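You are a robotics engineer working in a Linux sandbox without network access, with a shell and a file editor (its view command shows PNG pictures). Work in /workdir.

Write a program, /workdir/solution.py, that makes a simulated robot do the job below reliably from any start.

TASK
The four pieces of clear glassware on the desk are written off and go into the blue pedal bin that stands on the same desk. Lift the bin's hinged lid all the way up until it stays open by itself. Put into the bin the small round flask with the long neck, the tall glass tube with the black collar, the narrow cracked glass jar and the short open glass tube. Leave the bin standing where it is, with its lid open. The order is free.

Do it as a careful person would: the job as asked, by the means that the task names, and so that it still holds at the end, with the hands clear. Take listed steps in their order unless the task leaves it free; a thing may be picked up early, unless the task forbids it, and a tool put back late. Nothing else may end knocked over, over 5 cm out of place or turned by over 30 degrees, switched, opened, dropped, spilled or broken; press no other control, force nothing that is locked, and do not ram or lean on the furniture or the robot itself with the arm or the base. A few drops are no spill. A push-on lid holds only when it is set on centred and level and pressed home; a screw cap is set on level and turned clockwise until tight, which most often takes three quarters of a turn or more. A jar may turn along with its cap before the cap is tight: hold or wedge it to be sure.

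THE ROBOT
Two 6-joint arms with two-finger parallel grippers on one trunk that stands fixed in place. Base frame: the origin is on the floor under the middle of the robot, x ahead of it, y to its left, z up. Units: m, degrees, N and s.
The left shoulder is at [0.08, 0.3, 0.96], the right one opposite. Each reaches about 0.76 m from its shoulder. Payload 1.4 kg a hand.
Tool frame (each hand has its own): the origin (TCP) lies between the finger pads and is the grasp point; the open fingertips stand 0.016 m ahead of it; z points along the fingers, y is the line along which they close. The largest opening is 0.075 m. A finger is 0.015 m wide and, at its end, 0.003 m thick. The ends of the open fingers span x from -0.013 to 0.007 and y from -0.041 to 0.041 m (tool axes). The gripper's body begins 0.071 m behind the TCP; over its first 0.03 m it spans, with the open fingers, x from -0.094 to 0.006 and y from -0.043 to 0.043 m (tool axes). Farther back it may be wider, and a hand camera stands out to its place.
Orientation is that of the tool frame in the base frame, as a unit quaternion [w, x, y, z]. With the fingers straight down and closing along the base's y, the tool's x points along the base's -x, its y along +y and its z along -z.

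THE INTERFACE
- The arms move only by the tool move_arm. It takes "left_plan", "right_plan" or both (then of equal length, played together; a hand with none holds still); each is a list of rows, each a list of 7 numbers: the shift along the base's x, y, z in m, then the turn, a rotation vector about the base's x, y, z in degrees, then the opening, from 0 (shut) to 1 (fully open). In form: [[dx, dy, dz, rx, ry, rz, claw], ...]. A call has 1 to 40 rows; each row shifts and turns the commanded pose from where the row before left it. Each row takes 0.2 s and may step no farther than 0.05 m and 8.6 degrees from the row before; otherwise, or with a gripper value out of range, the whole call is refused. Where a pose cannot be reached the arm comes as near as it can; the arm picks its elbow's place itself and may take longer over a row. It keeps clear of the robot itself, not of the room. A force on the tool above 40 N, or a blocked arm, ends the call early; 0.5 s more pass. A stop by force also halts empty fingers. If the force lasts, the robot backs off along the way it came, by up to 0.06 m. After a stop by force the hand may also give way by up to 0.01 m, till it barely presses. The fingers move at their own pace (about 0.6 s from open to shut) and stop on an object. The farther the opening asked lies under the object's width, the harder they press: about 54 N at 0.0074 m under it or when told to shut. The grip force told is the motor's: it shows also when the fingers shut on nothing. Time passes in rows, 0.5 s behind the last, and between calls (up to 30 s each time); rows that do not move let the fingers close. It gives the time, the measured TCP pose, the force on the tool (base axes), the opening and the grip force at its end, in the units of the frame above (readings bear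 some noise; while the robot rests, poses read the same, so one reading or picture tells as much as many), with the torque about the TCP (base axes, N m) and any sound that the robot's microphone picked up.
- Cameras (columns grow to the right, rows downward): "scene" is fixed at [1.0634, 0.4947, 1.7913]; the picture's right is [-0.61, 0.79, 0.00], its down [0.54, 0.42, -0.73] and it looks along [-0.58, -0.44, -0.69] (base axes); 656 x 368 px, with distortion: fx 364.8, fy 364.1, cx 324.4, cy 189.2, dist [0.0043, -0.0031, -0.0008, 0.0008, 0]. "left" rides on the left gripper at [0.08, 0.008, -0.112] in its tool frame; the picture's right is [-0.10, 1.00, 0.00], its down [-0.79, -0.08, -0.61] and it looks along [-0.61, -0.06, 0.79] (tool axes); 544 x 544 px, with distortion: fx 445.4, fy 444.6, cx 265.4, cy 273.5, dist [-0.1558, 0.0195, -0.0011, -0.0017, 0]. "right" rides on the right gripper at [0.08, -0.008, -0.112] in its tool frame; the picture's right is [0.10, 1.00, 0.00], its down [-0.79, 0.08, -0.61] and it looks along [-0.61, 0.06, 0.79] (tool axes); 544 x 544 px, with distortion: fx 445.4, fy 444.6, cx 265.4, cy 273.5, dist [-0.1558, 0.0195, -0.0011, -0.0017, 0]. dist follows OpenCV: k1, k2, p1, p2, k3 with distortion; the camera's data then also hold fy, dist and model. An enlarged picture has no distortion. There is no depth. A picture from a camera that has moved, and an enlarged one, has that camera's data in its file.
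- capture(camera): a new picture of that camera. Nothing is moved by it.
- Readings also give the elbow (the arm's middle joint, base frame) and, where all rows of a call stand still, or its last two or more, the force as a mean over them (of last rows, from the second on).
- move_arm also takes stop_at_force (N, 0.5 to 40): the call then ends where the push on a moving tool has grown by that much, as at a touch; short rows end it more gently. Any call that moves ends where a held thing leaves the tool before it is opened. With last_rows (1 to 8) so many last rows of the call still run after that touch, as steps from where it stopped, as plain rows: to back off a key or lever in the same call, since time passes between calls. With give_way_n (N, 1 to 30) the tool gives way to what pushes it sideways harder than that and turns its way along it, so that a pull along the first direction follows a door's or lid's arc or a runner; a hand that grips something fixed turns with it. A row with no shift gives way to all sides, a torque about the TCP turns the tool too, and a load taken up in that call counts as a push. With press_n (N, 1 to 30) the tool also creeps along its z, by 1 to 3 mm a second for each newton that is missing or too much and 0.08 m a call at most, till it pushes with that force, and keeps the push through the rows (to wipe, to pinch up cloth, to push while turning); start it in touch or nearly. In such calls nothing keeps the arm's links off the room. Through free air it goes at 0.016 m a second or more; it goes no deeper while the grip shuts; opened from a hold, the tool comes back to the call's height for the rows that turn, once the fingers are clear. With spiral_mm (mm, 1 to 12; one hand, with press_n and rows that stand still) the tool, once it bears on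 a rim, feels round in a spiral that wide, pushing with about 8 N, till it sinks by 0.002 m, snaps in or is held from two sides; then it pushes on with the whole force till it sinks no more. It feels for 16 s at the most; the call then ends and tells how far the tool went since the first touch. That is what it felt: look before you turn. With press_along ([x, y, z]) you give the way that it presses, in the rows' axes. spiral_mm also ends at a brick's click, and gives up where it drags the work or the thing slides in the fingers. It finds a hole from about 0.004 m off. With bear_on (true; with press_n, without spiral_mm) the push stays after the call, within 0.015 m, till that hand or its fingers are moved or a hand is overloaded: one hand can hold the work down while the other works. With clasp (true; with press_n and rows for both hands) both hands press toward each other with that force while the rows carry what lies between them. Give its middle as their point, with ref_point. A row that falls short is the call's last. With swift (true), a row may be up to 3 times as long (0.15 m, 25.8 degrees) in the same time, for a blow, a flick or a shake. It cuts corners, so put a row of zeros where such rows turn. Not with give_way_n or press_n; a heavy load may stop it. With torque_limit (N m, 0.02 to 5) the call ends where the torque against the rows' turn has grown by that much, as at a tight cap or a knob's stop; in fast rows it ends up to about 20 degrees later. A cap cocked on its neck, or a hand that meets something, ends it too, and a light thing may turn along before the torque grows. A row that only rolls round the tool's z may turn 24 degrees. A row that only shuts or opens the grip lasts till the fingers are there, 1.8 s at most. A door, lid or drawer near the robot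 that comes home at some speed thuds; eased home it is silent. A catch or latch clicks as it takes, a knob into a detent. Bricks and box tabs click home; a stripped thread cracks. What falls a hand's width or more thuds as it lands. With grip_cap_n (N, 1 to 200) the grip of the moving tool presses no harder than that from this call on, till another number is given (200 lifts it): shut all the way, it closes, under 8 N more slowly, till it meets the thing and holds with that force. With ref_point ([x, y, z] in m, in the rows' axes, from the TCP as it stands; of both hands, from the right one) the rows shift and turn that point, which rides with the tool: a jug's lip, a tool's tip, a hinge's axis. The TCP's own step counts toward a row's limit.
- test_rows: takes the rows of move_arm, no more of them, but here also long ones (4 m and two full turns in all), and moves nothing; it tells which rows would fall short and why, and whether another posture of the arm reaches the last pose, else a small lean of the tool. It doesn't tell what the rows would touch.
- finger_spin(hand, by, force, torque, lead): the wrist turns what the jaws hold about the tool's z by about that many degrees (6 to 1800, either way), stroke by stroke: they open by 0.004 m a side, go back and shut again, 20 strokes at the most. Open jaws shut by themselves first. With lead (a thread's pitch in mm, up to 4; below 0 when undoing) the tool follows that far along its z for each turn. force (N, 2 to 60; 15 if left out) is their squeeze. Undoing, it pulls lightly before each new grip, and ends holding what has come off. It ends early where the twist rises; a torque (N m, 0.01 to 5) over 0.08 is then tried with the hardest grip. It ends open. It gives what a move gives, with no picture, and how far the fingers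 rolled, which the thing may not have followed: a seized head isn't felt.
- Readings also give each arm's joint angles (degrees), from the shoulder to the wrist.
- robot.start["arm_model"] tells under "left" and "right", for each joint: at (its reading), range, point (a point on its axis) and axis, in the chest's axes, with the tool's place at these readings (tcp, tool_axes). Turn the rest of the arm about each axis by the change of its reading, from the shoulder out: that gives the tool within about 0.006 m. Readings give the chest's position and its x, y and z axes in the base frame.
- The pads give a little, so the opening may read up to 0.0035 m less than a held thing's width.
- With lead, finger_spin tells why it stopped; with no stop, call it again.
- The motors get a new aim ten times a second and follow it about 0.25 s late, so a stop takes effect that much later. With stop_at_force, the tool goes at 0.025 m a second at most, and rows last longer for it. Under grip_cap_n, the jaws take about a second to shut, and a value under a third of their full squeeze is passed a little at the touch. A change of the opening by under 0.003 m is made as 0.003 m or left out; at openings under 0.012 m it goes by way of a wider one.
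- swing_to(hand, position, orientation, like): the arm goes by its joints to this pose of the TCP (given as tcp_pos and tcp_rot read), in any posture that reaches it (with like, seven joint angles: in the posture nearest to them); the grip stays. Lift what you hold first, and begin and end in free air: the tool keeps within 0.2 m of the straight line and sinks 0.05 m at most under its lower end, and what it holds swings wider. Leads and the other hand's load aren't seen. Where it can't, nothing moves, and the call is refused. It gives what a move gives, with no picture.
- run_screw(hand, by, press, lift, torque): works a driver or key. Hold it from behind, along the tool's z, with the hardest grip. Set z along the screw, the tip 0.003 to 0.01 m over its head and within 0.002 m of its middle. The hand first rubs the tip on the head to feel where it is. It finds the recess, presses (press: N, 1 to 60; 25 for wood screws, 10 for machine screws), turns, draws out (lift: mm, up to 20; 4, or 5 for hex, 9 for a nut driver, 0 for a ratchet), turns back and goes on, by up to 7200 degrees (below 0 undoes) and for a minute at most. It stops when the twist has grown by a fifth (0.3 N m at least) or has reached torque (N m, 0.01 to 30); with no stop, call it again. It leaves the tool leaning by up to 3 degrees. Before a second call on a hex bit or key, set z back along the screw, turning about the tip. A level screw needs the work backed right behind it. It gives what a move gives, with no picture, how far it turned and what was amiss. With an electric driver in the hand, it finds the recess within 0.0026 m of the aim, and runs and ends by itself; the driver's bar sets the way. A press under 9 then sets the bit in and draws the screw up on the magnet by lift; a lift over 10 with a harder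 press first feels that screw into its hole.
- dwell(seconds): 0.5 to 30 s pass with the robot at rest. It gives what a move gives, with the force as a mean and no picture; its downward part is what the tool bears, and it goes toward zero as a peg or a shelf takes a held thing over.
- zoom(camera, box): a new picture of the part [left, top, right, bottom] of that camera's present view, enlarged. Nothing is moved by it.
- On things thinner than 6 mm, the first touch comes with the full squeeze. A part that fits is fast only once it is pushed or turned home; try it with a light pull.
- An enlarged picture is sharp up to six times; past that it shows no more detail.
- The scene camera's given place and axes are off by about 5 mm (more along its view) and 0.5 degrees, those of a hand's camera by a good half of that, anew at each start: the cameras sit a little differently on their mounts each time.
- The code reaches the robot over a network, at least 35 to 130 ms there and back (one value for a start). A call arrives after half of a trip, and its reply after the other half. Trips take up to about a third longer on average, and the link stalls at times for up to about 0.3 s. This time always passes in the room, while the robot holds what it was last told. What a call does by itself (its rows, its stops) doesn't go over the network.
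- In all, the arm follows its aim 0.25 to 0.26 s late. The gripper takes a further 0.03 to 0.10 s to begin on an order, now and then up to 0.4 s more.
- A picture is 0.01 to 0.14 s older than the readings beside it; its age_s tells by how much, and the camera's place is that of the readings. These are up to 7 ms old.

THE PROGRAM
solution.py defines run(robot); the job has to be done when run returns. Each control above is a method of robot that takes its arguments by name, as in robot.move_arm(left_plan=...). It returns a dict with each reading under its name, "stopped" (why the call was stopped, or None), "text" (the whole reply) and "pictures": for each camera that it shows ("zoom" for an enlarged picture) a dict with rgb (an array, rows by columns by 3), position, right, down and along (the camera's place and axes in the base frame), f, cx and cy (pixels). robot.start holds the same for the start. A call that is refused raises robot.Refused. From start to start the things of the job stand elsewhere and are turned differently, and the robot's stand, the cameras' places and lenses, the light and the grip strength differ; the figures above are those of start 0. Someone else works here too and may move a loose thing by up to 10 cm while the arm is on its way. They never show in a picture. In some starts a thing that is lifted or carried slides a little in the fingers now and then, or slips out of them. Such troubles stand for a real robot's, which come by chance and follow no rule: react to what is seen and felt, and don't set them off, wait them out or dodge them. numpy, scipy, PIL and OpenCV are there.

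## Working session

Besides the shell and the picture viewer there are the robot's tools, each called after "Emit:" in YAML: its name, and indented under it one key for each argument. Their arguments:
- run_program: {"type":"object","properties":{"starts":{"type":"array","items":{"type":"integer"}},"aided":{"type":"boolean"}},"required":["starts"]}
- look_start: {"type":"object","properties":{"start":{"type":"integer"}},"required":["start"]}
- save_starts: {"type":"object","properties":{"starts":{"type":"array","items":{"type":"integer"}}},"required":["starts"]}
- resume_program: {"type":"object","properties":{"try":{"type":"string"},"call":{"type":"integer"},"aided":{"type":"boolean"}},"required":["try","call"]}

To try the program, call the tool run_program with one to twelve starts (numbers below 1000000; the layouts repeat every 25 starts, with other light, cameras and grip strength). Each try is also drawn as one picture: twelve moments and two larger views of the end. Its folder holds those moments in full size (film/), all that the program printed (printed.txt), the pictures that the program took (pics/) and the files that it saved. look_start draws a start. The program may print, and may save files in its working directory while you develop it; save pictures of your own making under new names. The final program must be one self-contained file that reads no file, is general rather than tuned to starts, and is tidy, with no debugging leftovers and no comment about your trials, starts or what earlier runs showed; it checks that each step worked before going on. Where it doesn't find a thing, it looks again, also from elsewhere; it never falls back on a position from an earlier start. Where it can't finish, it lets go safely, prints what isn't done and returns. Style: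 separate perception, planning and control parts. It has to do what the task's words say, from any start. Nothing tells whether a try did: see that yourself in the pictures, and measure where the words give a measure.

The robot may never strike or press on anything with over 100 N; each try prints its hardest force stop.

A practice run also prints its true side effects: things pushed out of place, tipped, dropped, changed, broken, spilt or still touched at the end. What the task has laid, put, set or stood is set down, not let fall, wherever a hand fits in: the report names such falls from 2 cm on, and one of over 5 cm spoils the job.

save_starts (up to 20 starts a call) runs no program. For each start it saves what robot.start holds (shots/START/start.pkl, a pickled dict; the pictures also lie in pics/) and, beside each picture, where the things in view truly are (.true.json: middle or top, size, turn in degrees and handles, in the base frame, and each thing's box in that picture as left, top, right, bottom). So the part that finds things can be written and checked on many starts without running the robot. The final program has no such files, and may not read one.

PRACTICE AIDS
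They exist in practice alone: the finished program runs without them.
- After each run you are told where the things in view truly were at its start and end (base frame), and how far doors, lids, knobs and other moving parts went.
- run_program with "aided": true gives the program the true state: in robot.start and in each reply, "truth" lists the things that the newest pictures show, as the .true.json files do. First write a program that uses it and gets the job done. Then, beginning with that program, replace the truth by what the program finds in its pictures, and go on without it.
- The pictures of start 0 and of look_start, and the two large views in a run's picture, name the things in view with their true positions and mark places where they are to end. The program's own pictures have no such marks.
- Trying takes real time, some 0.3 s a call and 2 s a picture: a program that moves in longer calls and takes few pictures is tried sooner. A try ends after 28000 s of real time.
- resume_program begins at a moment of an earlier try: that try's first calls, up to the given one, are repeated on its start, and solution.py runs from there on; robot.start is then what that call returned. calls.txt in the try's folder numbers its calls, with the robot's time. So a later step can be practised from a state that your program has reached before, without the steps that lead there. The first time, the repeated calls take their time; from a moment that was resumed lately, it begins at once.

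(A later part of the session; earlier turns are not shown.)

```bash
cd /workdir && cat dev/p1.py
```

```text
# ----------------------------------------------------------------------------
# Perception: pictures and outlines
# ----------------------------------------------------------------------------

COLOUR_MIX = np.array([[1 / 3, -0.45, -1.0], [1 / 3, 1.0, 0.0], [1 / 3, -0.55, 1.0]]) / [0.15, 0.03, 0.08]
PROFILE_TAPS = np.array([-2.0, -1.1, -0.5, 0.0, 0.5, 1.1, 2.0])


class View:
    """A picture with its camera, and the colour channels that outlines are sought in."""

    def __init__(self, picture):
        self.rgb = np.asarray(picture["rgb"], np.float32)
        self.place = np.array(picture["position"], float)
        self.axes = Rotation.from_matrix(
            np.column_stack([picture[key] for key in ("right", "down", "along")])).as_matrix()
        self.focal = np.array([picture["f"], picture.get("fy") or picture["f"]])
        self.centre = np.array([picture["cx"], picture["cy"]])
        self.distortion = np.zeros(5) if picture.get("dist") is None else picture["dist"]
        self.hidden = np.zeros(self.rgb.shape[:2], np.uint8)
        self.channels = {}

    def move(self, shift, turn=np.eye(3)):
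        self.place, self.axes = turn @ self.place + shift, turn @ self.axes

    def project(self, points):
        local = (points - self.place) @ self.axes
        depth = np.maximum(local[..., 2], 0.01)
        x, y = (np.clip(local[..., i] / depth, -1.3, 1.3) for i in (0, 1))
        k1, k2, p1, p2, k3 = self.distortion
        r = x * x + y * y
        gain = 1 + r * (k1 + r * (k2 + r * k3)) + 2 * p1 * y + 2 * p2 * x
        return stack(x * gain + p2 * r, y * gain + p1 * r) * self.focal + self.centre

    def pixel_size(self, points):
        return norm(points - self.place) / self.focal[0]

    def shows(self, points):
        return np.isfinite(self.sample("shade", 1, points))

    def hide(self, centres, radii):
        """Ignore the part of the picture that the hull of these balls covers."""
        circle = ring(12)[:, :2] @ self.axes[:, :2].T
        pixels = self.project(centres[:, None] + (radii[:, None, None] + 0.002) * circle)
        cv2.fillConvexPoly(self.hidden, cv2.convexHull(pixels.reshape(-1, 2).astype(np.int32)), 1)

    def channel(self, name, blur):
        """`blue` marks the bin and `shade` what is dark; `colour` is brightness, greenness and blueness."""
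        blur = max(round(2 * blur) / 2, 0.8)
        if (name, blur) not in self.channels:
            smooth = cv2.GaussianBlur(self.rgb, (0, 0), blur)
            pixels = self.rgb[:int(0.74 * len(smooth)):4, ::4].reshape(-1, 3)
            if name == "blue":
                white = np.median(pixels[pixels[:, 0] >= np.percentile(pixels[:, 0], 85)], axis=0)
                image = smooth @ ([-0.5, -0.5, 1.0] / (white + 1))
            elif name == "shade":
                image = -np.log(smooth.max(2) + 8)
            else:
                usual = np.percentile(np.log(pixels + 8) @ COLOUR_MIX, [80, 50, 50], axis=0).diagonal()
                image = np.log(smooth + 8) @ COLOUR_MIX - usual
            image[self.hidden > 0] = np.nan
            self.channels[name, blur] = image.astype(np.float32)
        return self.channels[name, blur]

    def read(self, name, blur, pixels):
        """Channel values at these places in the picture; NaN where they are out of sight."""
        image, places = self.channel(name, blur), pixels.astype(np.float32)
        values = cv2.remap(image, places.reshape(-1, places.shape[-2], 2), None, cv2.INTER_LINEAR,
                           borderMode=cv2.BORDER_CONSTANT, borderValue=(np.nan,) * 3)
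        return values.reshape(places.shape[:-1] + image.shape[2:])

    def sample(self, name, blur, points):
        return self.read(name, blur, self.project(points))

    def profiles(self, width, points, across):
        """The colour on lines, and its changes over twice `width` pixels to either side of them."""
        middles = self.project(points)
        reach = width * unit(self.project(points + 0.001 * across) - middles)
        taps = [self.read("colour", 0.3 * width, middles + tap * reach) for tap in PROFILE_TAPS]
        features = np.concatenate([taps[3] / 4, *np.diff(taps, axis=0)], -1)
        return features / np.sqrt(1 + np.abs(features))

    def step(self, name, width, points, inward):
        """Rise of a channel across edges, over `width` pixels to either side."""
        reach = width * self.pixel_size(points)[..., None] * inward
        return (self.sample(name, 0.6 * width, points + reach)
                - self.sample(name, 0.6 * width, points - reach))

    def nearest_step(self, name, least, points, inward):
        """Where a channel rises most near these edge points; NaN where it rises by under `least`."""
        offsets = np.linspace(-6, 6, 49)[:, None] * self.pixel_size(points)
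        line = points + offsets[..., None] * inward
        rise = self.step(name, 1.2, line, inward)
        peak = np.nan_to_num(rise).argmax(0)
        sound = (rise.max(0) > least) & (peak > 0) & (peak < len(line) - 1)
        return np.where(sound[:, None], line[peak, np.arange(len(points))], np.nan)

    def ridge(self, name, width, points, across):
        """How far a channel stands out along lines, above both of their sides."""
        reach = width * self.pixel_size(points)[..., None] * across
        on, left, right = (self.sample(name, 0.4 * width, points + s * reach) for s in (0, -1, 1))
        return on - np.maximum(left, right)


def ring(count):
    angles = np.linspace(0, 2 * np.pi, count, endpoint=False)
    return stack(np.cos(angles), np.sin(angles), 0.0)


def facing(eye, foot, axis):
    """Unit vectors across an axis, towards and beside the eye; the eye's distance and height."""
    height = np.einsum("...i,...i", eye - foot, axis)[..., None]
    toward = eye - foot - height * axis
    distance = norm(toward)[..., None]
    return toward / distance, np.cross(axis, toward / distance), distance, height


def silhouette(eye, foot, axis, heights, radii, slopes=0.0):
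    """Points on both flanks of a solid of revolution, with their inward directions."""
    toward, beside, distance, level = facing(eye, foot, axis)
    cosine = np.clip((radii + slopes * (level - heights)) / distance, -1, 1)[..., None]
    toward, beside, foot, axis = (v[..., None, :] for v in (toward, beside, foot, axis))
    outward = np.stack([cosine * toward + s * np.sqrt(1 - cosine ** 2) * beside for s in (-1, 1)])
    points = foot + heights[:, None] * axis + radii[:, None] * outward
    inward = unit(np.multiply(slopes, np.ones_like(radii))[:, None] * axis - outward)
    return np.concatenate(points, -2), np.concatenate(inward, -2)


def arc(eye, foot, axis, height, radius, angles):
    """Points on a circle about an axis (angle 0 is nearest the eye), with directions across it."""
    toward, beside, _, _ = facing(eye, foot, axis)
    cosine, sine = np.cos(angles)[:, None], np.sin(angles)[:, None]
    toward, beside = toward[..., None, :], beside[..., None, :]
    points = (foot + height * axis)[..., None, :] + radius * (cosine * toward + sine * beside)
    return points, unit(np.cross(points - eye, cosine * beside - sine * toward))


def backing(rise, full):
    """How well measured rises bear out an outline, from -1 to 1; 0 where nothing is seen."""
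    return np.nan_to_num(np.clip(rise / full, -1, 1))


# ----------------------------------------------------------------------------
# Perception: glassware
# ----------------------------------------------------------------------------

# A small classifier for colour profiles across a line. Each row is one unit, in hundredths: its
# weights for the profile, its bias, and its votes for a glass flank and for a glass rim.
GLASS_UNITS = np.array([
    [ 126,  -32, -174,    3,   -5,  -21,   -7,  -14, -115,   15,  -24,  -96,
      -26,   -4,   45,   -2,  -18,  106,    9,    5,   83,  144,   21, -297],
    [  25, -106,  -46,  203,    9,   29,  -37,  -33,   -6,  -13,  -42,   19,
       20,  -39,   -7,   19,  -42,  -15,    6,  -39,  -20,   65, -226,   -4],
    [  10,  -31,  -28,   92,   26,    6,   -1,   26,   58, -203,   16,   83,
       13,   15,   49,   30,  -10,  -16,    9,  -13,   10,    7,  223,  -43],
    [ -25,  320,  110,  -11,   30,    5,  -12,   27,  -12,   -7,   30,  -50,
        6,   44,   27,   36,   17,   27,   26,   -1,    9,  -54, -215, -233],
    [-155, -101,  -59,  -15,    6,  -39,  -72,   21,  -22, -159,   18,  -15,
       66,   31,   65,   44,   23,   74,    3,    5,   19, -132, -302,  -60],
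    [ -42,   -7,  -16,  -56,   12,  -20,  -36,   13,  -62, -160,   41, -110,
      149,   16,   73,   50,   34,  111,   36,   21,   47,   -7,  234,  114],
    [  71,   83,  -43,   19,  -17,   71,   25,   21,   96,  -31,   31,  102,
       30,   30,  -40,  -16,   31,  -30,  -18,   41,  -18,   39,  -45,  191],
    [  37, -264,  -81,   20,   -6,   -4,   17,   32,   40,   39,   97,   77,
       37,   71,   68,   38,   56,   42,  -11,   14,  -31,  109,  184, -235],
    [ -43,   51,   -7,  -66,  -24,   -2,  146,  -25,   33,  370,  -43,   68,
     -110,   -3,   10,    1,   -3,   -1,   -8,   -5,    7,   -7,  370,  111],
    [  28,   76,   53,   34,   -4,  -52,   38,   -9, -130,   50,   14, -115,
      -58,   16,  124,  -23,    5,  143,  -14,    8,   96,  -15,    4,  260],
    [  26, -170,  -59, -132,  -32,   -6,  175,  -17,   46,  251,   -9,   46,
      -33,  -36,    6,    5,   11,   35,    4,    4,    7,  132, -337,  -86],
    [ 136,  -19,  -67,   -2,   78,   35,    0,   88,   37,   22,  123,   86,
      -39,  -28,  -54,   32,  -59,  -31,   17,  -62,  -29,  128,   -8,  267],
], np.float32) / 100
GLASS_BIAS = (-0.46, -0.75)
FLANK, RIM = 0, 1


def glass_backing(view, part, width, points, inward):
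    """How well the picture bears out a glass flank or rim at these points; 0 where nothing is seen."""
    active = np.maximum(view.profiles(width, points, inward) @ GLASS_UNITS[:, :-3].T + GLASS_UNITS[:, -3], 0)
    return np.nan_to_num(np.tanh((active @ GLASS_UNITS[:, part - 2] + GLASS_BIAS[part]) / 2) + 0.3)


def glass_outline(eye, kind, foot, axis, heights):
    """Points on the clear flanks and on both rims of such pieces, with directions into the glass."""
    angles = np.linspace(0.1, 2 * np.pi + 0.1, max(14, len(heights)), endpoint=False)
    rims = []
    for rim, inward in zip(kind.rims, (axis, -axis)):
        points, across = arc(eye, foot, axis, *rim, angles)
        rims.append((points, across * np.sign((across * inward[..., None, :]).sum(-1, keepdims=True))))
    heights = heights[np.searchsorted(kind.collar, heights) != 1]
    return (silhouette(eye, foot, axis, heights, kind.radius(heights), kind.slope(heights)),
            [np.concatenate(parts, -2) for parts in zip(*rims)])


def paint_backing(view, kind, foot, axis, width):
    """The near edges of a piece's black collar, or its dark line."""
    def near_side(height, spread):
        return arc(view.place, foot, axis, height, kind.radius(height) + 0.0003, np.linspace(-spread, spread, 11))

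    if kind.collar:
        (lower, down), upper = (near_side(height, 1.2) for height in kind.collar)
        return (backing(view.step("shade", width, lower, -down), 0.5)
                + backing(view.step("shade", width, *upper), 0.5)).mean(-1) / 2
    if kind.mark:
        full = 0.00035 / (width * view.pixel_size(foot).mean())
        return backing(view.ridge("shade", 1.3 * width, *near_side(kind.mark, 1.2)), full).clip(0).mean(-1)
    return 0.0


def glass_score(view, kind, foot, axis, width, heights=None):
    """Agreement of the picture with such pieces, by their flanks, rims and paint."""
    heights = np.linspace(0.06, 0.97, 10) * kind.length if heights is None else heights
    flanks, rims = glass_outline(view.place, kind, foot, axis, heights)
    return (0.5 * glass_backing(view, FLANK, width, *flanks).mean(-1)
            + 0.5 * glass_backing(view, RIM, width, *rims).mean(-1)
            + 0.25 * paint_backing(view, kind, foot, axis, width))


def fit_piece(view, guess, shifts, tilts, pivot):
    """The piece near `guess` that fits the picture best, and its score for the part in sight.

    The rows of `shifts` and `tilts` are the doubts about its place and about its axis, which
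    turns round the height `pivot`.
    """
    kind, pixel = guess.kind, view.pixel_size(guess.at(pivot))

    def poses(p):
        axis = unit(guess.axis + p[..., len(shifts):] @ tilts)
        return guess.at(pivot) + p[..., :len(shifts)] @ shifts - pivot * axis, axis

    def search(score, start, scatter):
        steps, _ = minimise(lambda z: 0.015 * np.square(start + z @ scatter).sum(1)
                            - score(*poses(start + z @ scatter)),
                            0 * start, np.ones(len(start)), size=60, rounds=9, first=700)
        return start + steps @ scatter

    def scatter(along, across):
        """The doubt that is left along and across the line of sight."""
        sight = unit(guess.at(pivot) - view.place)
        moves = np.vstack([np.hstack([shifts / along, np.cross(shifts, sight) / across, 0 * shifts]),
                           np.hstack([0 * tilts, 0 * tilts, np.cross(tilts, sight) / (15 * across)])])
        return np.linalg.cholesky(np.linalg.inv(np.eye(len(moves)) + moves @ moves.T)).T

    best = search(lambda *pose: glass_score(view, kind, *pose, max(0.003 / pixel, 2.0)),
                  np.zeros(len(shifts) + len(tilts)), scatter(1.0, 1.0))
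    heights = np.linspace(0.04, 0.97, 36) * kind.length
    in_sight = view.shows(Piece(kind, *poses(best)).at(heights))
    if in_sight.sum() < 6:
        return guess, 0.0
    heights, width = np.linspace(*heights[in_sight][[0, -1]], 28), max(0.0011 / pixel, 1.5)
    for doubts in ((0.008, 0.002), (0.005, 0.0004)):
        best = search(lambda *pose: glass_score(view, kind, *pose, width, heights), best, scatter(*doubts))
    score = glass_score(view, kind, *poses(best[None]), width, heights)[0]
    return Piece(kind, *poses(best)), score / (0.5 + 0.25 * in_sight[[0, -1]].sum())


def fit_resting(view, guess, spread, tilt):
    """Fit a piece on the desk; `spread` is the doubt along x, y and z, `tilt` that of its axis."""
    tilts = np.radians(tilt) * np.linalg.svd(guess.axis[None])[2][1:]
    return fit_piece(view, guess, np.diag(spread), tilts, 0.7 * guess.kind.length)


def fit_held(view, guess, tcp, axes):
    """Fit a piece between a tool's pads, where it can slide along itself and swing."""
    across, normal = np.cross(guess.axis, axes[:, 1]), axes[:, 1]
    return fit_piece(view, guess, np.array([0.008 * guess.axis, 0.003 * across, 0.0008 * normal]),
                     np.array([0.06 * across, 0.015 * normal]), (tcp - guess.foot) @ guess.axis)


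def fit_leaning(view, standing, floor):
    """Fit a piece that has tipped over its foot against the wall of the bin with this floor."""
    kind = standing.kind
    lean = (floor + (MOUTH_RADIUS - kind.radius(kind.length)) * ring(150) - standing.foot) * [1, 1, 0]
    lean = lean[norm(lean) < max(0.9 * kind.length, norm(lean).min() + 0.001)] / kind.length
    axes = unit(lean + np.outer(np.sqrt(np.maximum(1 - norm(lean) ** 2, 0)), UP))
    feet = standing.foot + np.outer(kind.radius(0.0) * norm(lean), UP)
    best = glass_score(view, kind, feet, axes, 0.003 / view.pixel_size(standing.middle)).argmax()
    return fit_resting(view, Piece(kind, feet[best], axes[best]), (0.004, 0.004, 0.003), 3.0)


def resting_poses(kind, places, lying):
    """Feet and axes of pieces that stand, or lie in any direction, at these places."""
    if not lying:
        return places, np.broadcast_to(UP, places.shape)
    belly, radius = max(kind.profile, key=lambda ring: ring[1])
    droop = np.arcsin((radius - kind.radius(kind.length)) / (kind.length - belly))
    axes = np.cos(droop) * ring(36) - np.sin(droop) * UP
    feet = places[:, None] + radius * UP - belly * axes - (kind.length / 2 - belly) * axes * [1, 1, 0]
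    return feet.reshape(-1, 3), np.tile(axes, (len(places), 1))


def find_pieces(view, kinds, allowed, middle, reach, lying):
    """Scored candidates for pieces that rest at the `allowed` places within `reach` (x, y) of `middle`."""
    pitch = 0.008 if lying else 0.005
    places = middle + stack(*np.meshgrid(*(np.arange(-r, r, pitch) for r in reach)), 0.0).reshape(-1, 3)
    places = places[view.shows(places + 0.03 * UP) & allowed(places)]
    found = []
    for kind in kinds if len(places) else ():
        feet, axes = resting_poses(kind, places, lying)
        width = 0.8 * pitch / view.pixel_size(places.mean(0))
        scores = np.concatenate([glass_score(view, kind, feet[i:i + 4000], axes[i:i + 4000], width)
                                 for i in range(0, len(feet), 4000)])
        for _ in range(4 if lying else 3):
            guess = Piece(kind, feet[scores.argmax()], axes[scores.argmax()])
            if scores.max() > 0.15:
                found.append(fit_resting(view, guess, (pitch, pitch, 0.003), 5.0 if lying else 0.8))
            scores[norm(feet - guess.foot) < 0.025] = -1.0
    return found


def same_thing(eye, piece, other):
    """Whether two pieces overlap, or have ends on one line of sight."""
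    ends, other_ends = (p.at(np.array([0.0, p.kind.length])) - eye for p in (piece, other))
    off_line = norm(np.cross(ends[:, None], unit(other_ends)))
    return norm(piece.middle - other.middle) < 0.03 or off_line.min() < 0.009


def distinct(eye, candidates, least):
    """The pieces, by kind, that together score most over `least`, each a different thing."""
    def choose(kinds):
        chosen = []
        for kind in kinds:
            free = [(piece, score) for piece, score in candidates if piece.kind is kind and score > least
                    and not any(same_thing(eye, piece, other) for other, _ in chosen)]
            chosen += sorted(free, key=lambda pair: -pair[1])[:1]
        return chosen

    best = max(map(choose, permutations(KINDS)), key=lambda chosen: sum(score - least for _, score in chosen))
    return {piece.kind: piece for piece, _ in best}


# ----------------------------------------------------------------------------
# Perception: the bin
# ----------------------------------------------------------------------------

def body_outline(eye, foot, axis):
    """The edges of the bin's blue body (flanks, band, plinth), with directions into the blue."""
    heights = np.linspace(0.04, BAND_FOOT - 0.01, 20)
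    angles = np.linspace(-0.85, 0.85, 20) * np.arccos(BODY_RADIUS / facing(eye, foot, axis)[2].min())
    flanks = silhouette(eye, foot, axis, heights, np.full(len(heights), BODY_RADIUS))
    band, down = arc(eye, foot, axis, BAND_FOOT, BODY_RADIUS + 0.0005, angles)
    plinth, under = arc(eye, foot, axis, PLINTH_TOP, BODY_RADIUS + 0.0005, angles)
    return np.concatenate([flanks[0], band, plinth], -2), np.concatenate([flanks[1], down, -under], -2)


def body_score(view, foot, axis, width, full=0.15):
    """Agreement of the picture with the bin's body: blue flanks, and dark rings at both ends."""
    points, inward = body_outline(view.place, foot, axis)
    edges = backing(view.step("blue", width, points, inward), full)
    edges[..., 40:] *= view.step("shade", width, points[..., 40:, :], inward[..., 40:, :]) < 0.2
    return edges.mean(-1)


def mouth_outline(eye, foot, axis):
    """The inner edge of the open bin's rim as seen from above, with directions into the dark."""
    spokes = unit(np.cross(axis[..., None, :], ring(90)))
    points = (foot + BIN_HEIGHT * axis)[..., None, :] + MOUTH_RADIUS * spokes
    return points, unit(np.cross(np.cross(axis[..., None, :], spokes), points - eye))


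def mouth_score(view, foot, axis, width):
    return backing(view.step("shade", width, *mouth_outline(view.place, foot, axis)), 0.6).mean(-1)


Edge = namedtuple("Edge", "outline score channel least_rise")
BODY_EDGE = Edge(body_outline, body_score, "blue", 0.05)
MOUTH_EDGE = Edge(mouth_outline, mouth_score, "shade", 0.25)


def fit_bin_foot(view, desk):
    """Where the bin stands on the desk, and the score of that fit."""
    x, y = np.meshgrid(np.arange(0.45, 0.9, 0.005), np.arange(-0.6, 0.6, 0.005))
    feet = stack(x.ravel(), y.ravel(), desk)
    feet = feet[norm((feet - view.place)[:, :2]) > 0.3]
    wall = arc(view.place, feet, UP, 0.3, BODY_RADIUS, np.linspace(-1, 1, 7))[0]
    feet = feet[np.argsort(-backing(view.sample("blue", 2.0, wall), 0.25).mean(1))[:3000]]
    best, cost = minimise(lambda p: -body_score(view, stack(*p.T, desk), UP, 1.2, full=0.3),
                          feet[body_score(view, feet, UP, 1.6).argmax(), :2], [0.003, 0.003],
                          size=48, rounds=8)
    return np.array([*best, desk]), -cost


def lid_score(view, foot, headings, angles, width):
    """Agreement of the picture with the lid's blue outline and the black tab, pedal and hinge."""
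    def placed(local):
        return foot + apply(turn_about(2, headings), local)

    shell = np.vstack([radius * ring(32) + [0.0, -BIN_RADIUS, height] for radius, height in LID_RINGS])
    lid, compass = placed(lid_to_bin(shell, angles)), ring(24)[:, :2]
    edge = np.take_along_axis(lid, (view.project(lid) @ compass.T).argmax(1)[..., None], 1)
    score = backing(view.step("blue", width, edge, -compass @ view.axes[:, :2].T), 0.3).mean(1)
    across = np.array([-0.06, -0.03, -0.015, 0.0, 0.015, 0.03, 0.06])
    for black_part in (lid_to_bin(stack(across, 0.01 - TAB_END, 0.005), angles),
                       stack(across, -0.155, 0.035),
                       stack(across, np.sqrt(0.127 ** 2 - across ** 2), BAND_FOOT - 0.008)):
        shade = view.sample("shade", 1.0, placed(black_part))
        contrast = shade[:, 1:-1] - np.maximum(shade[:, :1], shade[:, -1:])
        score += 0.12 * np.maximum(backing(contrast, 0.6).mean(1), 0)
    return score


def fit_lid(views, bin_):
    """The bin with the heading and lid angle that the pictures show, and the score of that fit."""
    def cost(p, reach):
        scores = [lid_score(view, bin_.foot, p[:, :1], p[:, 1:], reach / view.pixel_size(bin_.foot + HINGE))
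                  for view in views]
        return 0.003 * np.abs(p[:, 0] - bin_.heading) - sum(scores)

    headings, angles = np.meshgrid(bin_.heading + np.arange(-40, 41, 5), np.arange(0, 100, 2.5))
    grid = stack(headings.ravel(), angles.ravel())
    best, value = minimise(lambda p: cost(p, 0.004), grid[cost(grid, 0.008).argmin()], [3, 2],
                           size=48, rounds=8)
    return replace(bin_, heading=best[0], lid=float(np.clip(best[1], 0, LID_STOP))), -value


# The outline of an open finger as its hand's camera sees it, in millimetres: the far edge of
# the pad as (x, z), and the outer edge of the front face as (y from the pad, z).
PAD_EDGE = np.array([(-4.6, 15), (-9.2, 10), (-17.3, 1), (-24.9, -11), (-32.6, -24), (-42.3, -37)])
OUTER_EDGE = np.array([(3.4, 15), (4.5, 9), (5.8, 2), (7.3, -8), (10.9, -18), (14.9, -27), (19.8, -39)])


def mount_error(view, tcp, axes, opening):
    """How far a hand camera sits from its stated place (tool axes), from where its fingers show."""
    points, inward = [], []
    for side in (-1, 1):
        pad = stack(PAD_EDGE[:, 0], 0.0, PAD_EDGE[:, 1]), side
        outer = stack(5.0, side * OUTER_EDGE[:, 0], OUTER_EDGE[:, 1]), -side
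        for corners, sign in (pad, outer):
            corners = corners / 1000 + [0.0, side * opening / 2 - 0.0005, 0.0]
            across = unit(np.cross(corners[1:] - CAMERA_PLACE, np.diff(corners, axis=0)))
            across *= sign * np.sign(across[:, 1:2])
            points += [corners[:-1] + share * np.diff(corners, axis=0) for share in (0.25, 0.75)]
            inward += [across, across]
    points, inward = np.vstack(points), np.vstack(inward) @ axes.T

    def score(errors, width):
        edges = tcp + (points - errors[:, None]) @ axes.T
        return backing(view.step("shade", width, edges, inward), 1.5).mean(1)

    best = np.zeros(3)
    for width, spread in ((5.0, 0.003), (1.5, 0.001)):
        best, _ = minimise(lambda errors: 200 * np.square(errors).sum(1) - score(errors, width),
                           best, np.full(3, spread), size=60, rounds=10, first=400)
    return best


def reading_error(hand, q, offsets):
    """Shift and turn that take the tool's pose as read at `q` to its true pose."""
    (read, read_axes), (tcp, axes) = tool_pose(hand, q), tool_pose(hand, q + offsets)
    turn = axes @ read_axes.T
    return tcp - turn @ read, turn


class Calibration:
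    """Kalman filter for the offsets of both arms' joint readings and for the bin's foot."""
    JOINT_DOUBT = (0.7, 0.6, 0.8, 2.0, 1.5, 3.0)
    DRIFT = 0.25                # of each offset from one posture to the next
    FOOT = np.arange(12, 15)

    def __init__(self):
        self.mean = np.append(np.zeros(14), DESK_Z)
        self.covariance = np.diag(np.square(2 * self.JOINT_DOUBT + (0.0, 0.0, 0.002)))

    @staticmethod
    def joints_of(hand):
        return 6 * HANDS.index(hand) + np.arange(6)

    @property
    def foot(self):
        return self.mean[self.FOOT]

    def offsets(self, hand):
        return self.mean[self.joints_of(hand)]

    def place_bin(self, foot, doubt):
        self.mean[self.FOOT] = foot
        self.covariance[self.FOOT[:2], self.FOOT[:2]] += doubt ** 2

    def observe(self, view, hand, q, edge):
        """Take in a hand camera's uncorrected view of an edge of the bin; False if it does not show."""
        used = np.concatenate([self.joints_of(hand), self.FOOT])
        self.covariance[used[:6], used[:6]] += self.DRIFT ** 2
        prior, doubt = self.mean[used], self.covariance[np.ix_(used, used)]

        def bin_as_read(states):
            shift, turn = reading_error(hand, q, states[..., :6])
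            back = np.swapaxes(turn, -1, -2)
            return apply(back, states[..., 6:] - shift), back[..., 2]

        root = np.linalg.cholesky(doubt + np.diag(np.square([0.3] * 6 + [0.003] * 3)))
        best, spread = np.zeros(9), 1.0
        for width in (7.0, 3.0):
            best, _ = minimise(lambda z: 0.006 * np.square(z).sum(1)
                               - edge.score(view, *bin_as_read(prior + z @ root.T), width),
                               best, np.full(9, spread), size=90, rounds=12, first=600)
            spread = 0.25
        state, nudges = prior + root @ best, np.diag(0.01 * np.sqrt(np.diag(doubt)))
        for _ in range(3):
            points, inward = edge.outline(view.place, *bin_as_read(np.vstack([state, state + nudges])))
            seen = view.nearest_step(edge.channel, edge.least_rise, points[0], inward[0])
            misses = np.einsum("...i,...i", seen - points, inward) / view.pixel_size(points)
            found = np.abs(misses[0]) < 4
            slopes = ((misses[0] - misses[1:]) / np.diag(nudges)[:, None]).T[found]
            noise = np.diag(9 + 9 * misses[0, found] ** 2)
            gain = self.covariance[:, used] @ slopes.T @ np.linalg.inv(slopes @ doubt @ slopes.T + noise)
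            mean = self.mean + gain @ (misses[0, found] + slopes @ (state - prior))
            state = mean[used]
        if (np.abs(misses[0]) < 2).sum() < max(15, 0.5 * view.shows(points[0]).sum()):
            return False
        self.mean, self.covariance = mean, self.covariance - gain @ slopes @ self.covariance[used]
        return True
```

```bash
cd /workdir && cat dev/p1b.py dev/p4.py
```

```text
# ----------------------------------------------------------------------------
# Perception: the robot's cameras
# ----------------------------------------------------------------------------

LEAST_SCORE, SURE_SCORE = 0.5, 0.85     # of a piece that shows, and of one that is beyond doubt


def read_pose(reading, hand):
    w, x, y, z = reading[hand + "_tcp_rot"]
    return np.array(reading[hand + "_tcp_pos"]), Rotation.from_quat([x, y, z, w]).as_matrix()


class Eyes:
    """Takes pictures, and keeps the estimate of the bin and of the cameras' errors."""

    def __init__(self, robot):
        self.robot = robot
        start = robot.start
        self.mounts = {hand: mount_error(View(start["pictures"][hand]), *read_pose(start, hand),
                                         start[hand + "_opening"]) for hand in HANDS}
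        self.calibration = Calibration()
        self.scene = None           # the latest picture of the scene camera
        self.scene_foot = None      # the bin's foot as that camera places it
        self.heading = self.lid = 0.0
        self.contents = {}          # the pieces in the bin by kind, measured from its foot

    @property
    def bin(self):
        foot = self.calibration.foot
        return Bin(foot, self.heading, self.lid, tuple(piece.moved(foot) for piece in self.contents.values()))

    def take(self, camera):
        return View(self.robot.capture(camera=camera)["pictures"][camera])

    def watch_bin(self):
        """Follow the bin in the scene camera; gives how far it has moved."""
        view = self.take("scene")
        foot, score = fit_bin_foot(view, DESK_Z)
        if score < 0.15:
            raise Failed("the scene camera does not show the bin")
        moved = 0.0 if self.scene_foot is None else norm(foot - self.scene_foot)
        if self.scene_foot is None:
            self.calibration.place_bin(foot, 0.012)
            self.scene_foot = foot
        elif moved > 0.0025:
            self.calibration.place_bin(self.bin.foot + foot - self.scene_foot, 0.001 + 0.05 * moved)
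            self.scene_foot = foot
        view.move(self.bin.foot - foot)
        self.scene = view
        return moved

    def watch_lid(self, *other_views):
        """Measure the lid in the latest scene picture and these others."""
        seen, score = fit_lid([self.scene, *other_views], self.bin)
        if score > 0.2:
            self.heading, self.lid = seen.heading, seen.lid

    def raw_view(self, arm):
        """The hand camera's picture, placed by the arm's readings, with an empty hand masked out."""
        view, (tcp, axes) = self.take(arm.hand), read_pose(arm.reading, arm.hand)
        view.move(axes @ self.mounts[arm.hand])
        balls = arm.body.tool_balls()[:2 * len(FINGER_BALLS)]
        for finger in () if arm.load else (balls[0::2], balls[1::2]):
            view.hide(tcp + finger[:, :3] @ axes.T, finger[:, 3] - 0.002)
        view.hidden[int(0.76 * len(view.hidden)):] = 1
        return view

    def corrected(self, view, arm):
        view.move(*reading_error(arm.hand, arm.read_joints, self.calibration.offsets(arm.hand)))
        return view

    def hand_view(self, arm):
        return self.corrected(self.raw_view(arm), arm)

    def sight_bin(self, arm, edge=BODY_EDGE):
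        """Refine the calibration from this hand's view of the bin; gives the view, or None."""
        view = self.raw_view(arm)
        if self.calibration.observe(view, arm.hand, arm.read_joints, edge):
            return self.corrected(view, arm)
        return None

    def expect_in_bin(self, piece):
        self.contents[piece.kind] = piece.moved(-self.bin.foot)

    def look_into_bin(self, arm):
        """Find the bin's contents with this hand's camera; one that does not show keeps its place."""
        view = self.sight_bin(arm, MOUTH_EDGE) or self.hand_view(arm)
        bin_, candidates = self.bin, []
        for piece in bin_.contents:
            found = [fit_resting(view, piece, (0.008, 0.008, 0.002), 2.0 if piece.upright else 6.0)]
            if piece.upright and found[0][1] < SURE_SCORE:
                found.append(fit_leaning(view, found[0][0], bin_.floor))
            for lying in (False, True):
                if max(score for _, score in found) < SURE_SCORE:
                    found += find_pieces(view, [piece.kind], bin_.covers, bin_.floor, (0.1, 0.1), lying)
            candidates += [(seen, score + 0.2 * np.exp(-norm(seen.middle - piece.middle) / 0.03))
                           for seen, score in found]
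        for piece in distinct(view.place, candidates, LEAST_SCORE).values():
            self.expect_in_bin(piece)

    @staticmethod
    def resting_piece(view, guesses, spread):
        """The guess that this view bears out best, in its true place; None if it shows none of them."""
        seen, score = max((fit_resting(view, piece, spread, 1.2 if piece.upright else 6.0) for piece in guesses),
                          key=lambda fit: fit[1])
        return seen if score > 0.8 * LEAST_SCORE else None

    def held_piece(self, arm):
        """How the hand's piece sits now, in the tool frame; None if the picture does not tell."""
        view, (tcp, axes) = self.hand_view(arm), arm.pose
        piece, fits = arm.load.moved(tcp, axes), []
        outward = piece.axis * np.sign((piece.middle - tcp) @ piece.axis)
        for slid in (0.0, 0.012, 0.024, 0.036, -0.012):
            seen, score = fit_held(view, piece.moved(slid * outward), tcp, axes)
            if overhang_of(held(seen, tcp, axes)) > -0.012:
                fits.append((seen, score - 4 * norm(seen.middle - piece.middle)))
                if score > SURE_SCORE:
                    break
        seen, score = max(fits, key=lambda fit: fit[1], default=(None, 0.0))
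        return held(seen, tcp, axes) if score > LEAST_SCORE else None

    def find_on_desk(self, view, kinds, middle, reach, lying):
        """Scored candidates for these pieces round a place on the desk."""
        bin_ = self.bin
        found = find_pieces(view, kinds, lambda places: ~bin_.covers(places),
                            np.array([*middle[:2], bin_.foot[2]]), reach, lying)
        return [(piece, score - 0.2 * lying) for piece, score in found]

    def scan(self, kinds, lying):
        """Candidates for these pieces from enlarged scene pictures of the desk round the bin."""
        found, reach = [], np.array([0.2, 0.13, 0.0])
        for y in (-0.36, -0.12, 0.12, 0.36):
            middle = self.bin.foot + [0.05, y, 0.0]
            view = self.overview(middle - reach - 0.03 * UP, middle + reach + 0.17 * UP)
            found += self.find_on_desk(view, kinds, middle, reach[:2], lying)
        return found

    def overview(self, low, high):
        """The scene camera's picture, enlarged round the box between two corners."""
        corners = stack(*np.meshgrid(*zip(low, high))).reshape(-1, 3)
        pixels = np.clip(self.scene.project(corners), 0, self.scene.rgb.shape[1::-1])
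        box = [int(edge) for edge in (*pixels.min(0), *pixels.max(0))]
        if min(box[2] - box[0], box[3] - box[1]) < 20:
            return self.scene
        view = View(self.robot.zoom(camera="scene", box=box)["pictures"]["zoom"])
        view.move(self.bin.foot - self.scene_foot)
        return view


# ----------------------------------------------------------------------------
# Control: the job
# ----------------------------------------------------------------------------

LID_OPEN = 87.0             # least angle of a lid that is all the way up, as the cameras show it
LEAST_OVERHANG = -0.004     # of a piece that is safe to carry


class Job:
    def __init__(self, robot):
        self.eyes = Eyes(robot)
        self.arms = {hand: Arm(robot, hand, self.eyes.calibration) for hand in HANDS}
        self.pieces = {}            # those known to be on the desk, by kind
        self.binned = {}            # how far each of the others had to fall in the bin
        self.origin = None          # where the piece in hand was taken
        self.knows_mouth = set()    # the hands that have measured the bin's mouth

    @property
    def missing(self):
        carried = [arm.load.kind for arm in self.arms.values() if arm.load]
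        return [kind for kind in KINDS if kind not in [*self.pieces, *self.binned, *carried]]

    def world(self, arm, cautious=False):
        idle = self.arms[other_hand(arm.hand)]
        unseen = max([kind.length for kind in self.missing if cautious], default=0.0)
        return World(self.eyes.bin, tuple(self.pieces.values()), arm_rods(idle.body, idle.joints), unseen)

    def park(self, arm):
        arm.retrace()
        arm.travel(self.world(arm), PARKED)

    def point_camera(self, arm, target, distance, dip, turn=0.0, roll=0.0):
        world = self.world(arm, cautious=True)
        yaw = bearing(arm.hand, target) + turn
        arm.travel(world, plan_view(world, arm.body, target, distance, yaw, dip, roll))

    def watch_bin(self):
        if self.eyes.watch_bin() > 0.012:
            self.knows_mouth.clear()

    def watch_lid(self, *other_views):
        self.watch_bin()
        self.eyes.watch_lid(*other_views)

    # Finding things

    def calibrate(self, arm):
        """Look at the bin with the wrist in different postures."""
        sightings = 0
        for turn, dip, roll in ((0, 10, 0), (25, 25, 70), (-20, 25, -70), (15, 5, -35), (-15, 15, 35)):
            if sightings < 3:
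                with suppress(Failed):
                    self.point_camera(arm, self.eyes.bin.foot + 0.3 * UP, 0.36, dip, turn, roll)
                    sightings += self.eyes.sight_bin(arm) is not None
        self.park(arm)

    def measure_mouth(self, arm):
        """Look into the open bin in postures like those in which the hand goes down."""
        for roll in (45, -45, -100, 100):
            with suppress(Failed):
                self.point_camera(arm, self.eyes.bin.foot + BIN_HEIGHT * UP, 0.25, 70, roll=roll)
                if self.eyes.sight_bin(arm, MOUTH_EDGE):
                    self.knows_mouth.add(arm.hand)
                    return self.peek(arm)
        self.calibrate(arm)
        raise Failed(f"the {arm.hand} camera does not show the bin's mouth")

    def peek(self, arm):
        """See what lies in the bin."""
        with suppress(Failed):
            arm.travel(self.world(arm), plan_peek(self.world(arm), arm.body))
            self.eyes.look_into_bin(arm)

    def take_in(self, view, candidates):
        known = [(piece, 5.0) for piece in self.pieces.values()]
        self.pieces = distinct(view.place, known + candidates, LEAST_SCORE)

    def search(self):
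        """Find the missing pieces: with the scene camera first, then with the hands' cameras."""
        for lying in (False, True):
            if self.missing:
                self.take_in(self.eyes.scene, self.eyes.scan(self.missing, lying))
        for x, y in ((0.03, 0.24), (0.1, 0.38), (-0.06, 0.36), (0.17, 0.17)):
            for arm in self.arms.values():
                if self.missing:
                    target = self.eyes.bin.foot + [x, y * np.sign(arm_base(arm.hand)[1]), 0.05]
                    with suppress(Failed):
                        self.point_camera(arm, target, 0.42, 45, turn=-20 * np.sign(target[1] - self.eyes.bin.foot[1]))
                        self.search_view(self.eyes.hand_view(arm), target, 0.25)
                    self.park(arm)

    def search_view(self, view, middle, reach):
        for lying in (False, True):
            self.take_in(view, self.eyes.find_on_desk(view, self.missing, middle, (reach, reach), lying))

    # The lid

    def push_lid(self, arm, bite):
        """One stroke of the lid, with the fingertips `bite` nearer the bin than planned."""
        arm.set_opening(0.0)
        stroke = plan_lid_stroke(self.world(arm), arm.hand)
        if stroke is None:
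            raise Failed(f"the {arm.hand} hand does not reach the lid")
        arm.travel(self.world(arm), joints_for(arm.hand, *stroke.ready_pose(self.eyes.bin, 0.06)))
        for away in (0.025, -bite):
            arm.slide(*stroke.ready_pose(self.eyes.bin, away), TOUCH_STEP)
        if norm(arm.miss) > 0.003:
            arm.slide(*stroke.ready_pose(self.eyes.bin, -bite), TOUCH_STEP)
        bin_ = self.eyes.bin
        for angles in (np.linspace(0, 30, 16), np.linspace(30, LID_STOP + 2, 33)):
            arm.follow(joints_for(arm.hand, *stroke.pose(bin_, angles)), TOUCH_STEP)
            self.watch_lid()
            if self.eyes.lid < 15:
                raise Failed("the lid did not rise")
        arm.slide(arm.pose[0] + bin_.to_base(np.array([-0.03, -0.06, 0.0])) - bin_.foot)
        arm.trail = []

    def check_lid(self, arm):
        """Measure the lid's angle with the scene camera and, along the hinge, with the hand's."""
        self.point_camera(arm, self.eyes.bin.to_base(HINGE + 0.08 * UP), 0.45, 0)
        self.watch_lid(self.eyes.hand_view(arm))

    def open_lid(self):
        for attempt in range(4):
            if self.eyes.lid >= LID_OPEN:
                return
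            strokes = [plan_lid_stroke(self.world(arm), arm.hand) for arm in self.arms.values()]
            strokes = sorted(filter(None, strokes), key=lambda stroke: stroke.cost)
            if not strokes:
                break
            arm = self.arms[strokes[-1 if attempt == 3 else 0].hand]
            try:
                self.push_lid(arm, 0.002 * attempt)
                self.check_lid(arm)
            except Failed as trouble:
                print("Trouble:", trouble)
                arm.retrace()
                self.calibrate(arm)
                self.watch_lid()
            self.park(arm)
        if self.eyes.lid < LID_OPEN:
            raise Failed("the lid does not open")

    # The pieces

    def inspect(self, arm, kind):
        """Measure a piece from near by; if it is not in its place, look round for it."""
        piece = self.pieces[kind]
        self.point_camera(arm, piece.middle, 0.3, 30 if piece.upright else 55)
        view = self.eyes.hand_view(arm)
        alike = [other for other in KINDS if other.radius(0.0) == kind.radius(0.0) and other not in self.binned]
        seen = self.eyes.resting_piece(view, [replace(piece, kind=other) for other in alike], (0.01, 0.01, 0.003))
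        del self.pieces[kind]
        if seen is None:
            self.search_view(view, piece.middle, 0.15)
            raise Failed(f"the {kind.name} is not where it was")
        if seen.kind in self.pieces:
            self.pieces[kind] = replace(self.pieces[seen.kind], kind=kind)
        self.pieces[seen.kind] = seen
        if seen.kind is not kind:
            raise Failed(f"the {seen.kind.name} was taken for the {kind.name}")

    def track(self, arm, kind, spread):
        piece = self.eyes.resting_piece(self.eyes.hand_view(arm), [self.pieces[kind]], spread)
        if piece is None:
            raise Failed(f"the {arm.hand} camera has lost the {kind.name}")
        self.pieces[kind] = piece
        return piece

    def pick(self, arm, kind, hold):
        """Take a piece off the desk, steering by the hand's camera."""
        arm.set_opening(MAX_OPENING)
        self.inspect(arm, kind)
        grasp = plan_grasp(self.world(arm), arm.hand, self.pieces[kind], hold)
        if grasp is None:
            raise Failed(f"the {kind.name} cannot be taken as planned")
        arm.travel(self.world(arm), joints_for(arm.hand, *grasp.pose(self.pieces[kind], STAND_OFF)))
        arm.slide(*grasp.pose(self.track(arm, kind, (0.007, 0.007, 0.004)), 0.025))
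        for attempt in range(5):
            tcp, axes = grasp.pose(self.track(arm, kind, (0.004, 0.004, 0.003)))
            if norm(tcp - arm.pose[0]) < 0.0025 + 0.0008 * attempt:
                break
            arm.slide(tcp, axes, TOUCH_STEP)
        load = held(self.pieces[kind], *arm.pose)
        arm.set_opening(0.0)
        if abs(arm.opening - hold.body(arm.hand, kind).opening) > 0.006:
            arm.set_opening(MAX_OPENING)
            raise Failed(f"the fingers missed the {kind.name}")
        arm.load = load.moved(np.array([0.0, -load.middle[1], 0.0]))
        self.origin = self.pieces.pop(kind)
        arm.slide(arm.pose[0] + LIFT * UP)
        arm.trail = []
        self.check_load(arm)
        if overhang_of(arm.load) < LEAST_OVERHANG and self.origin.upright:
            self.stand(arm, self.origin)
            raise Failed(f"the {kind.name} has slid to the fingers' ends")

    def check_load(self, arm):
        """Measure how the piece sits in the hand."""
        arm.load = self.eyes.held_piece(arm) or arm.load

    def stand(self, arm, spot):
        """Stand the hand's piece on the desk."""
        world, kind = self.world(arm), spot.kind
        grasp = plan_placing(world, arm.body, spot)
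        if grasp is None:
            raise Failed(f"no place to stand the {kind.name}")
        tcp, axes = grasp
        arm.travel(world, joints_for(arm.hand, tcp + LIFT * UP, axes))
        self.check_load(arm)
        tcp, axes = plan_placing(world, arm.body, spot) or grasp
        arm.lower(joints_for(arm.hand, tcp + np.outer([0.025, 0.015, 0.004], UP), axes), world.desk - 0.002)
        piece = arm.load.moved(*arm.pose)
        arm.let_go()
        self.pieces[kind] = Piece(kind, np.array([*piece.foot[:2], world.desk]))
        arm.set_opening(MAX_OPENING)
        arm.slide(arm.pose[0] - STAND_OFF * arm.pose[1][:, 2])
        arm.trail = []

    def set_in(self, arm, attempt):
        """Take the hand's piece down into the bin and let go of it there."""
        kind = arm.load.kind
        arm.travel(self.world(arm), plan_descent(self.eyes.bin, arm.body, attempt)[1][0])
        self.watch_bin()
        if arm.hand not in self.knows_mouth:
            raise Failed("the bin has been moved")
        self.check_load(arm)
        landing, path = plan_descent(self.eyes.bin, arm.body, attempt)
        levels = arm.level(path)
        clear = np.clip(np.sum(levels > max(landing.bin.floor[2] + STANDING_HEIGHT, landing.level + 0.04)),
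                        2, len(path) - 1)
        arm.travel(self.world(arm), path[0])
        arm.follow(path[1:clear], NEAR_STEP)
        arm.lower(path[clear:], landing.stop_level(levels[-1]))
        fall, end = landing.fall(arm.body, arm.joints), lowest_point(arm.body, arm.joints)[0]
        if not landing.takes(fall):
            raise Failed(f"the {kind.name} has stopped {1000 * fall:.0f} mm from where it was to stand")
        arm.let_go()
        self.binned[kind] = max(fall, 0.0)
        self.eyes.expect_in_bin(Piece(kind, np.array([*end[:2], landing.level - DROOP])))

    def deliver(self, arm):
        """Set the hand's piece down in the bin and look in; failing that, stand it on the desk again."""
        for attempt in range(3):
            if arm.load and arm.hand in self.knows_mouth:
                self.attempt(self.set_in, arm, attempt)
                arm.retrace()
        if arm.load:
            self.put_back(arm)
        self.watch_bin()
        self.peek(arm)

    def put_back(self, arm):
        """Stand the hand's piece where it was taken, or on a free spot near by."""
        origin = Piece(arm.load.kind, np.array([*self.origin.middle[:2], self.eyes.bin.foot[2]]))
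        spots = sorted(free_spots(self.world(arm), origin), key=lambda pair: pair[1])
        for spot in [origin, *(spot for spot, _ in spots)]:
            if arm.load and plan_placing(self.world(arm), arm.body, spot):
                self.stand(arm, spot)

    def move_one(self):
        """Take one piece into the bin, or to a place from which it can go in."""
        arm = next((arm for arm in self.arms.values() if arm.load), None)
        if arm:
            return self.deliver(arm)
        self.watch_lid()
        self.open_lid()
        self.search()
        route = next_route({hand: self.world(arm) for hand, arm in self.arms.items()})
        if route is None:
            self.pieces.clear()
            raise Failed("no piece is found within reach")
        arm = self.arms[route.grasp.hand]
        if route.spot is None and arm.hand not in self.knows_mouth:
            self.measure_mouth(arm)
        self.pick(arm, route.kind, route.grasp.hold)
        if route.spot:
            self.stand(arm, route.spot)
        else:
            self.deliver(arm)

    # The whole job

    def prepare(self):
        for arm in self.arms.values():
            if self.eyes.scene is None:
                arm.follow(np.linspace(arm.joints, PARKED, 30), FREE_STEP)
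                arm.trail = []
            else:
                self.park(arm)
        self.watch_lid()
        self.take_in(self.eyes.scene, self.eyes.scan(self.missing, lying=False))
        for arm in self.arms.values():
            self.calibrate(arm)
        self.search()

    def attempt(self, step, *arguments):
        """Run a step, and tell whether it worked."""
        try:
            step(*arguments)
            return True
        except Failed as trouble:
            print("Trouble:", trouble)
            if isinstance(trouble, Slipped) and self.eyes.bin.covers(trouble.piece.middle):
                piece, floor = trouble.piece, self.eyes.bin.floor[2]
                self.binned[piece.kind] = min(piece.foot[2], piece.mouth[2]) - floor
                self.eyes.expect_in_bin(Piece(piece.kind, np.array([*piece.middle[:2], floor])))
            return False

    def run(self):
        if not any(self.attempt(self.prepare) for _ in range(3)):
            return print("Not done: the bin was not found, and nothing was touched.")
        failures = 0
        for _ in range(20):
            if len(self.binned) < len(KINDS) and failures < 8:
                failures += not self.attempt(self.move_one)
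                for arm in self.arms.values():
                    self.attempt(self.park, arm)
        for arm in self.arms.values():
            if arm.load:
                self.attempt(self.put_back, arm)
            self.attempt(self.park, arm)
        self.attempt(self.watch_lid)
        self.attempt(self.open_lid)
        self.report()

    def report(self):
        for kind in KINDS:
            if kind in self.binned:
                print(f"The {kind.name} is in the bin, let go from {1000 * self.binned[kind]:.0f} mm.")
            else:
                print(f"Not done: the {kind.name} is not in the bin.")
        print("The lid stands open." if self.eyes.lid >= LID_OPEN else "Not done: the lid is not all the way up.")


def run(robot):
    Job(robot).run()
```

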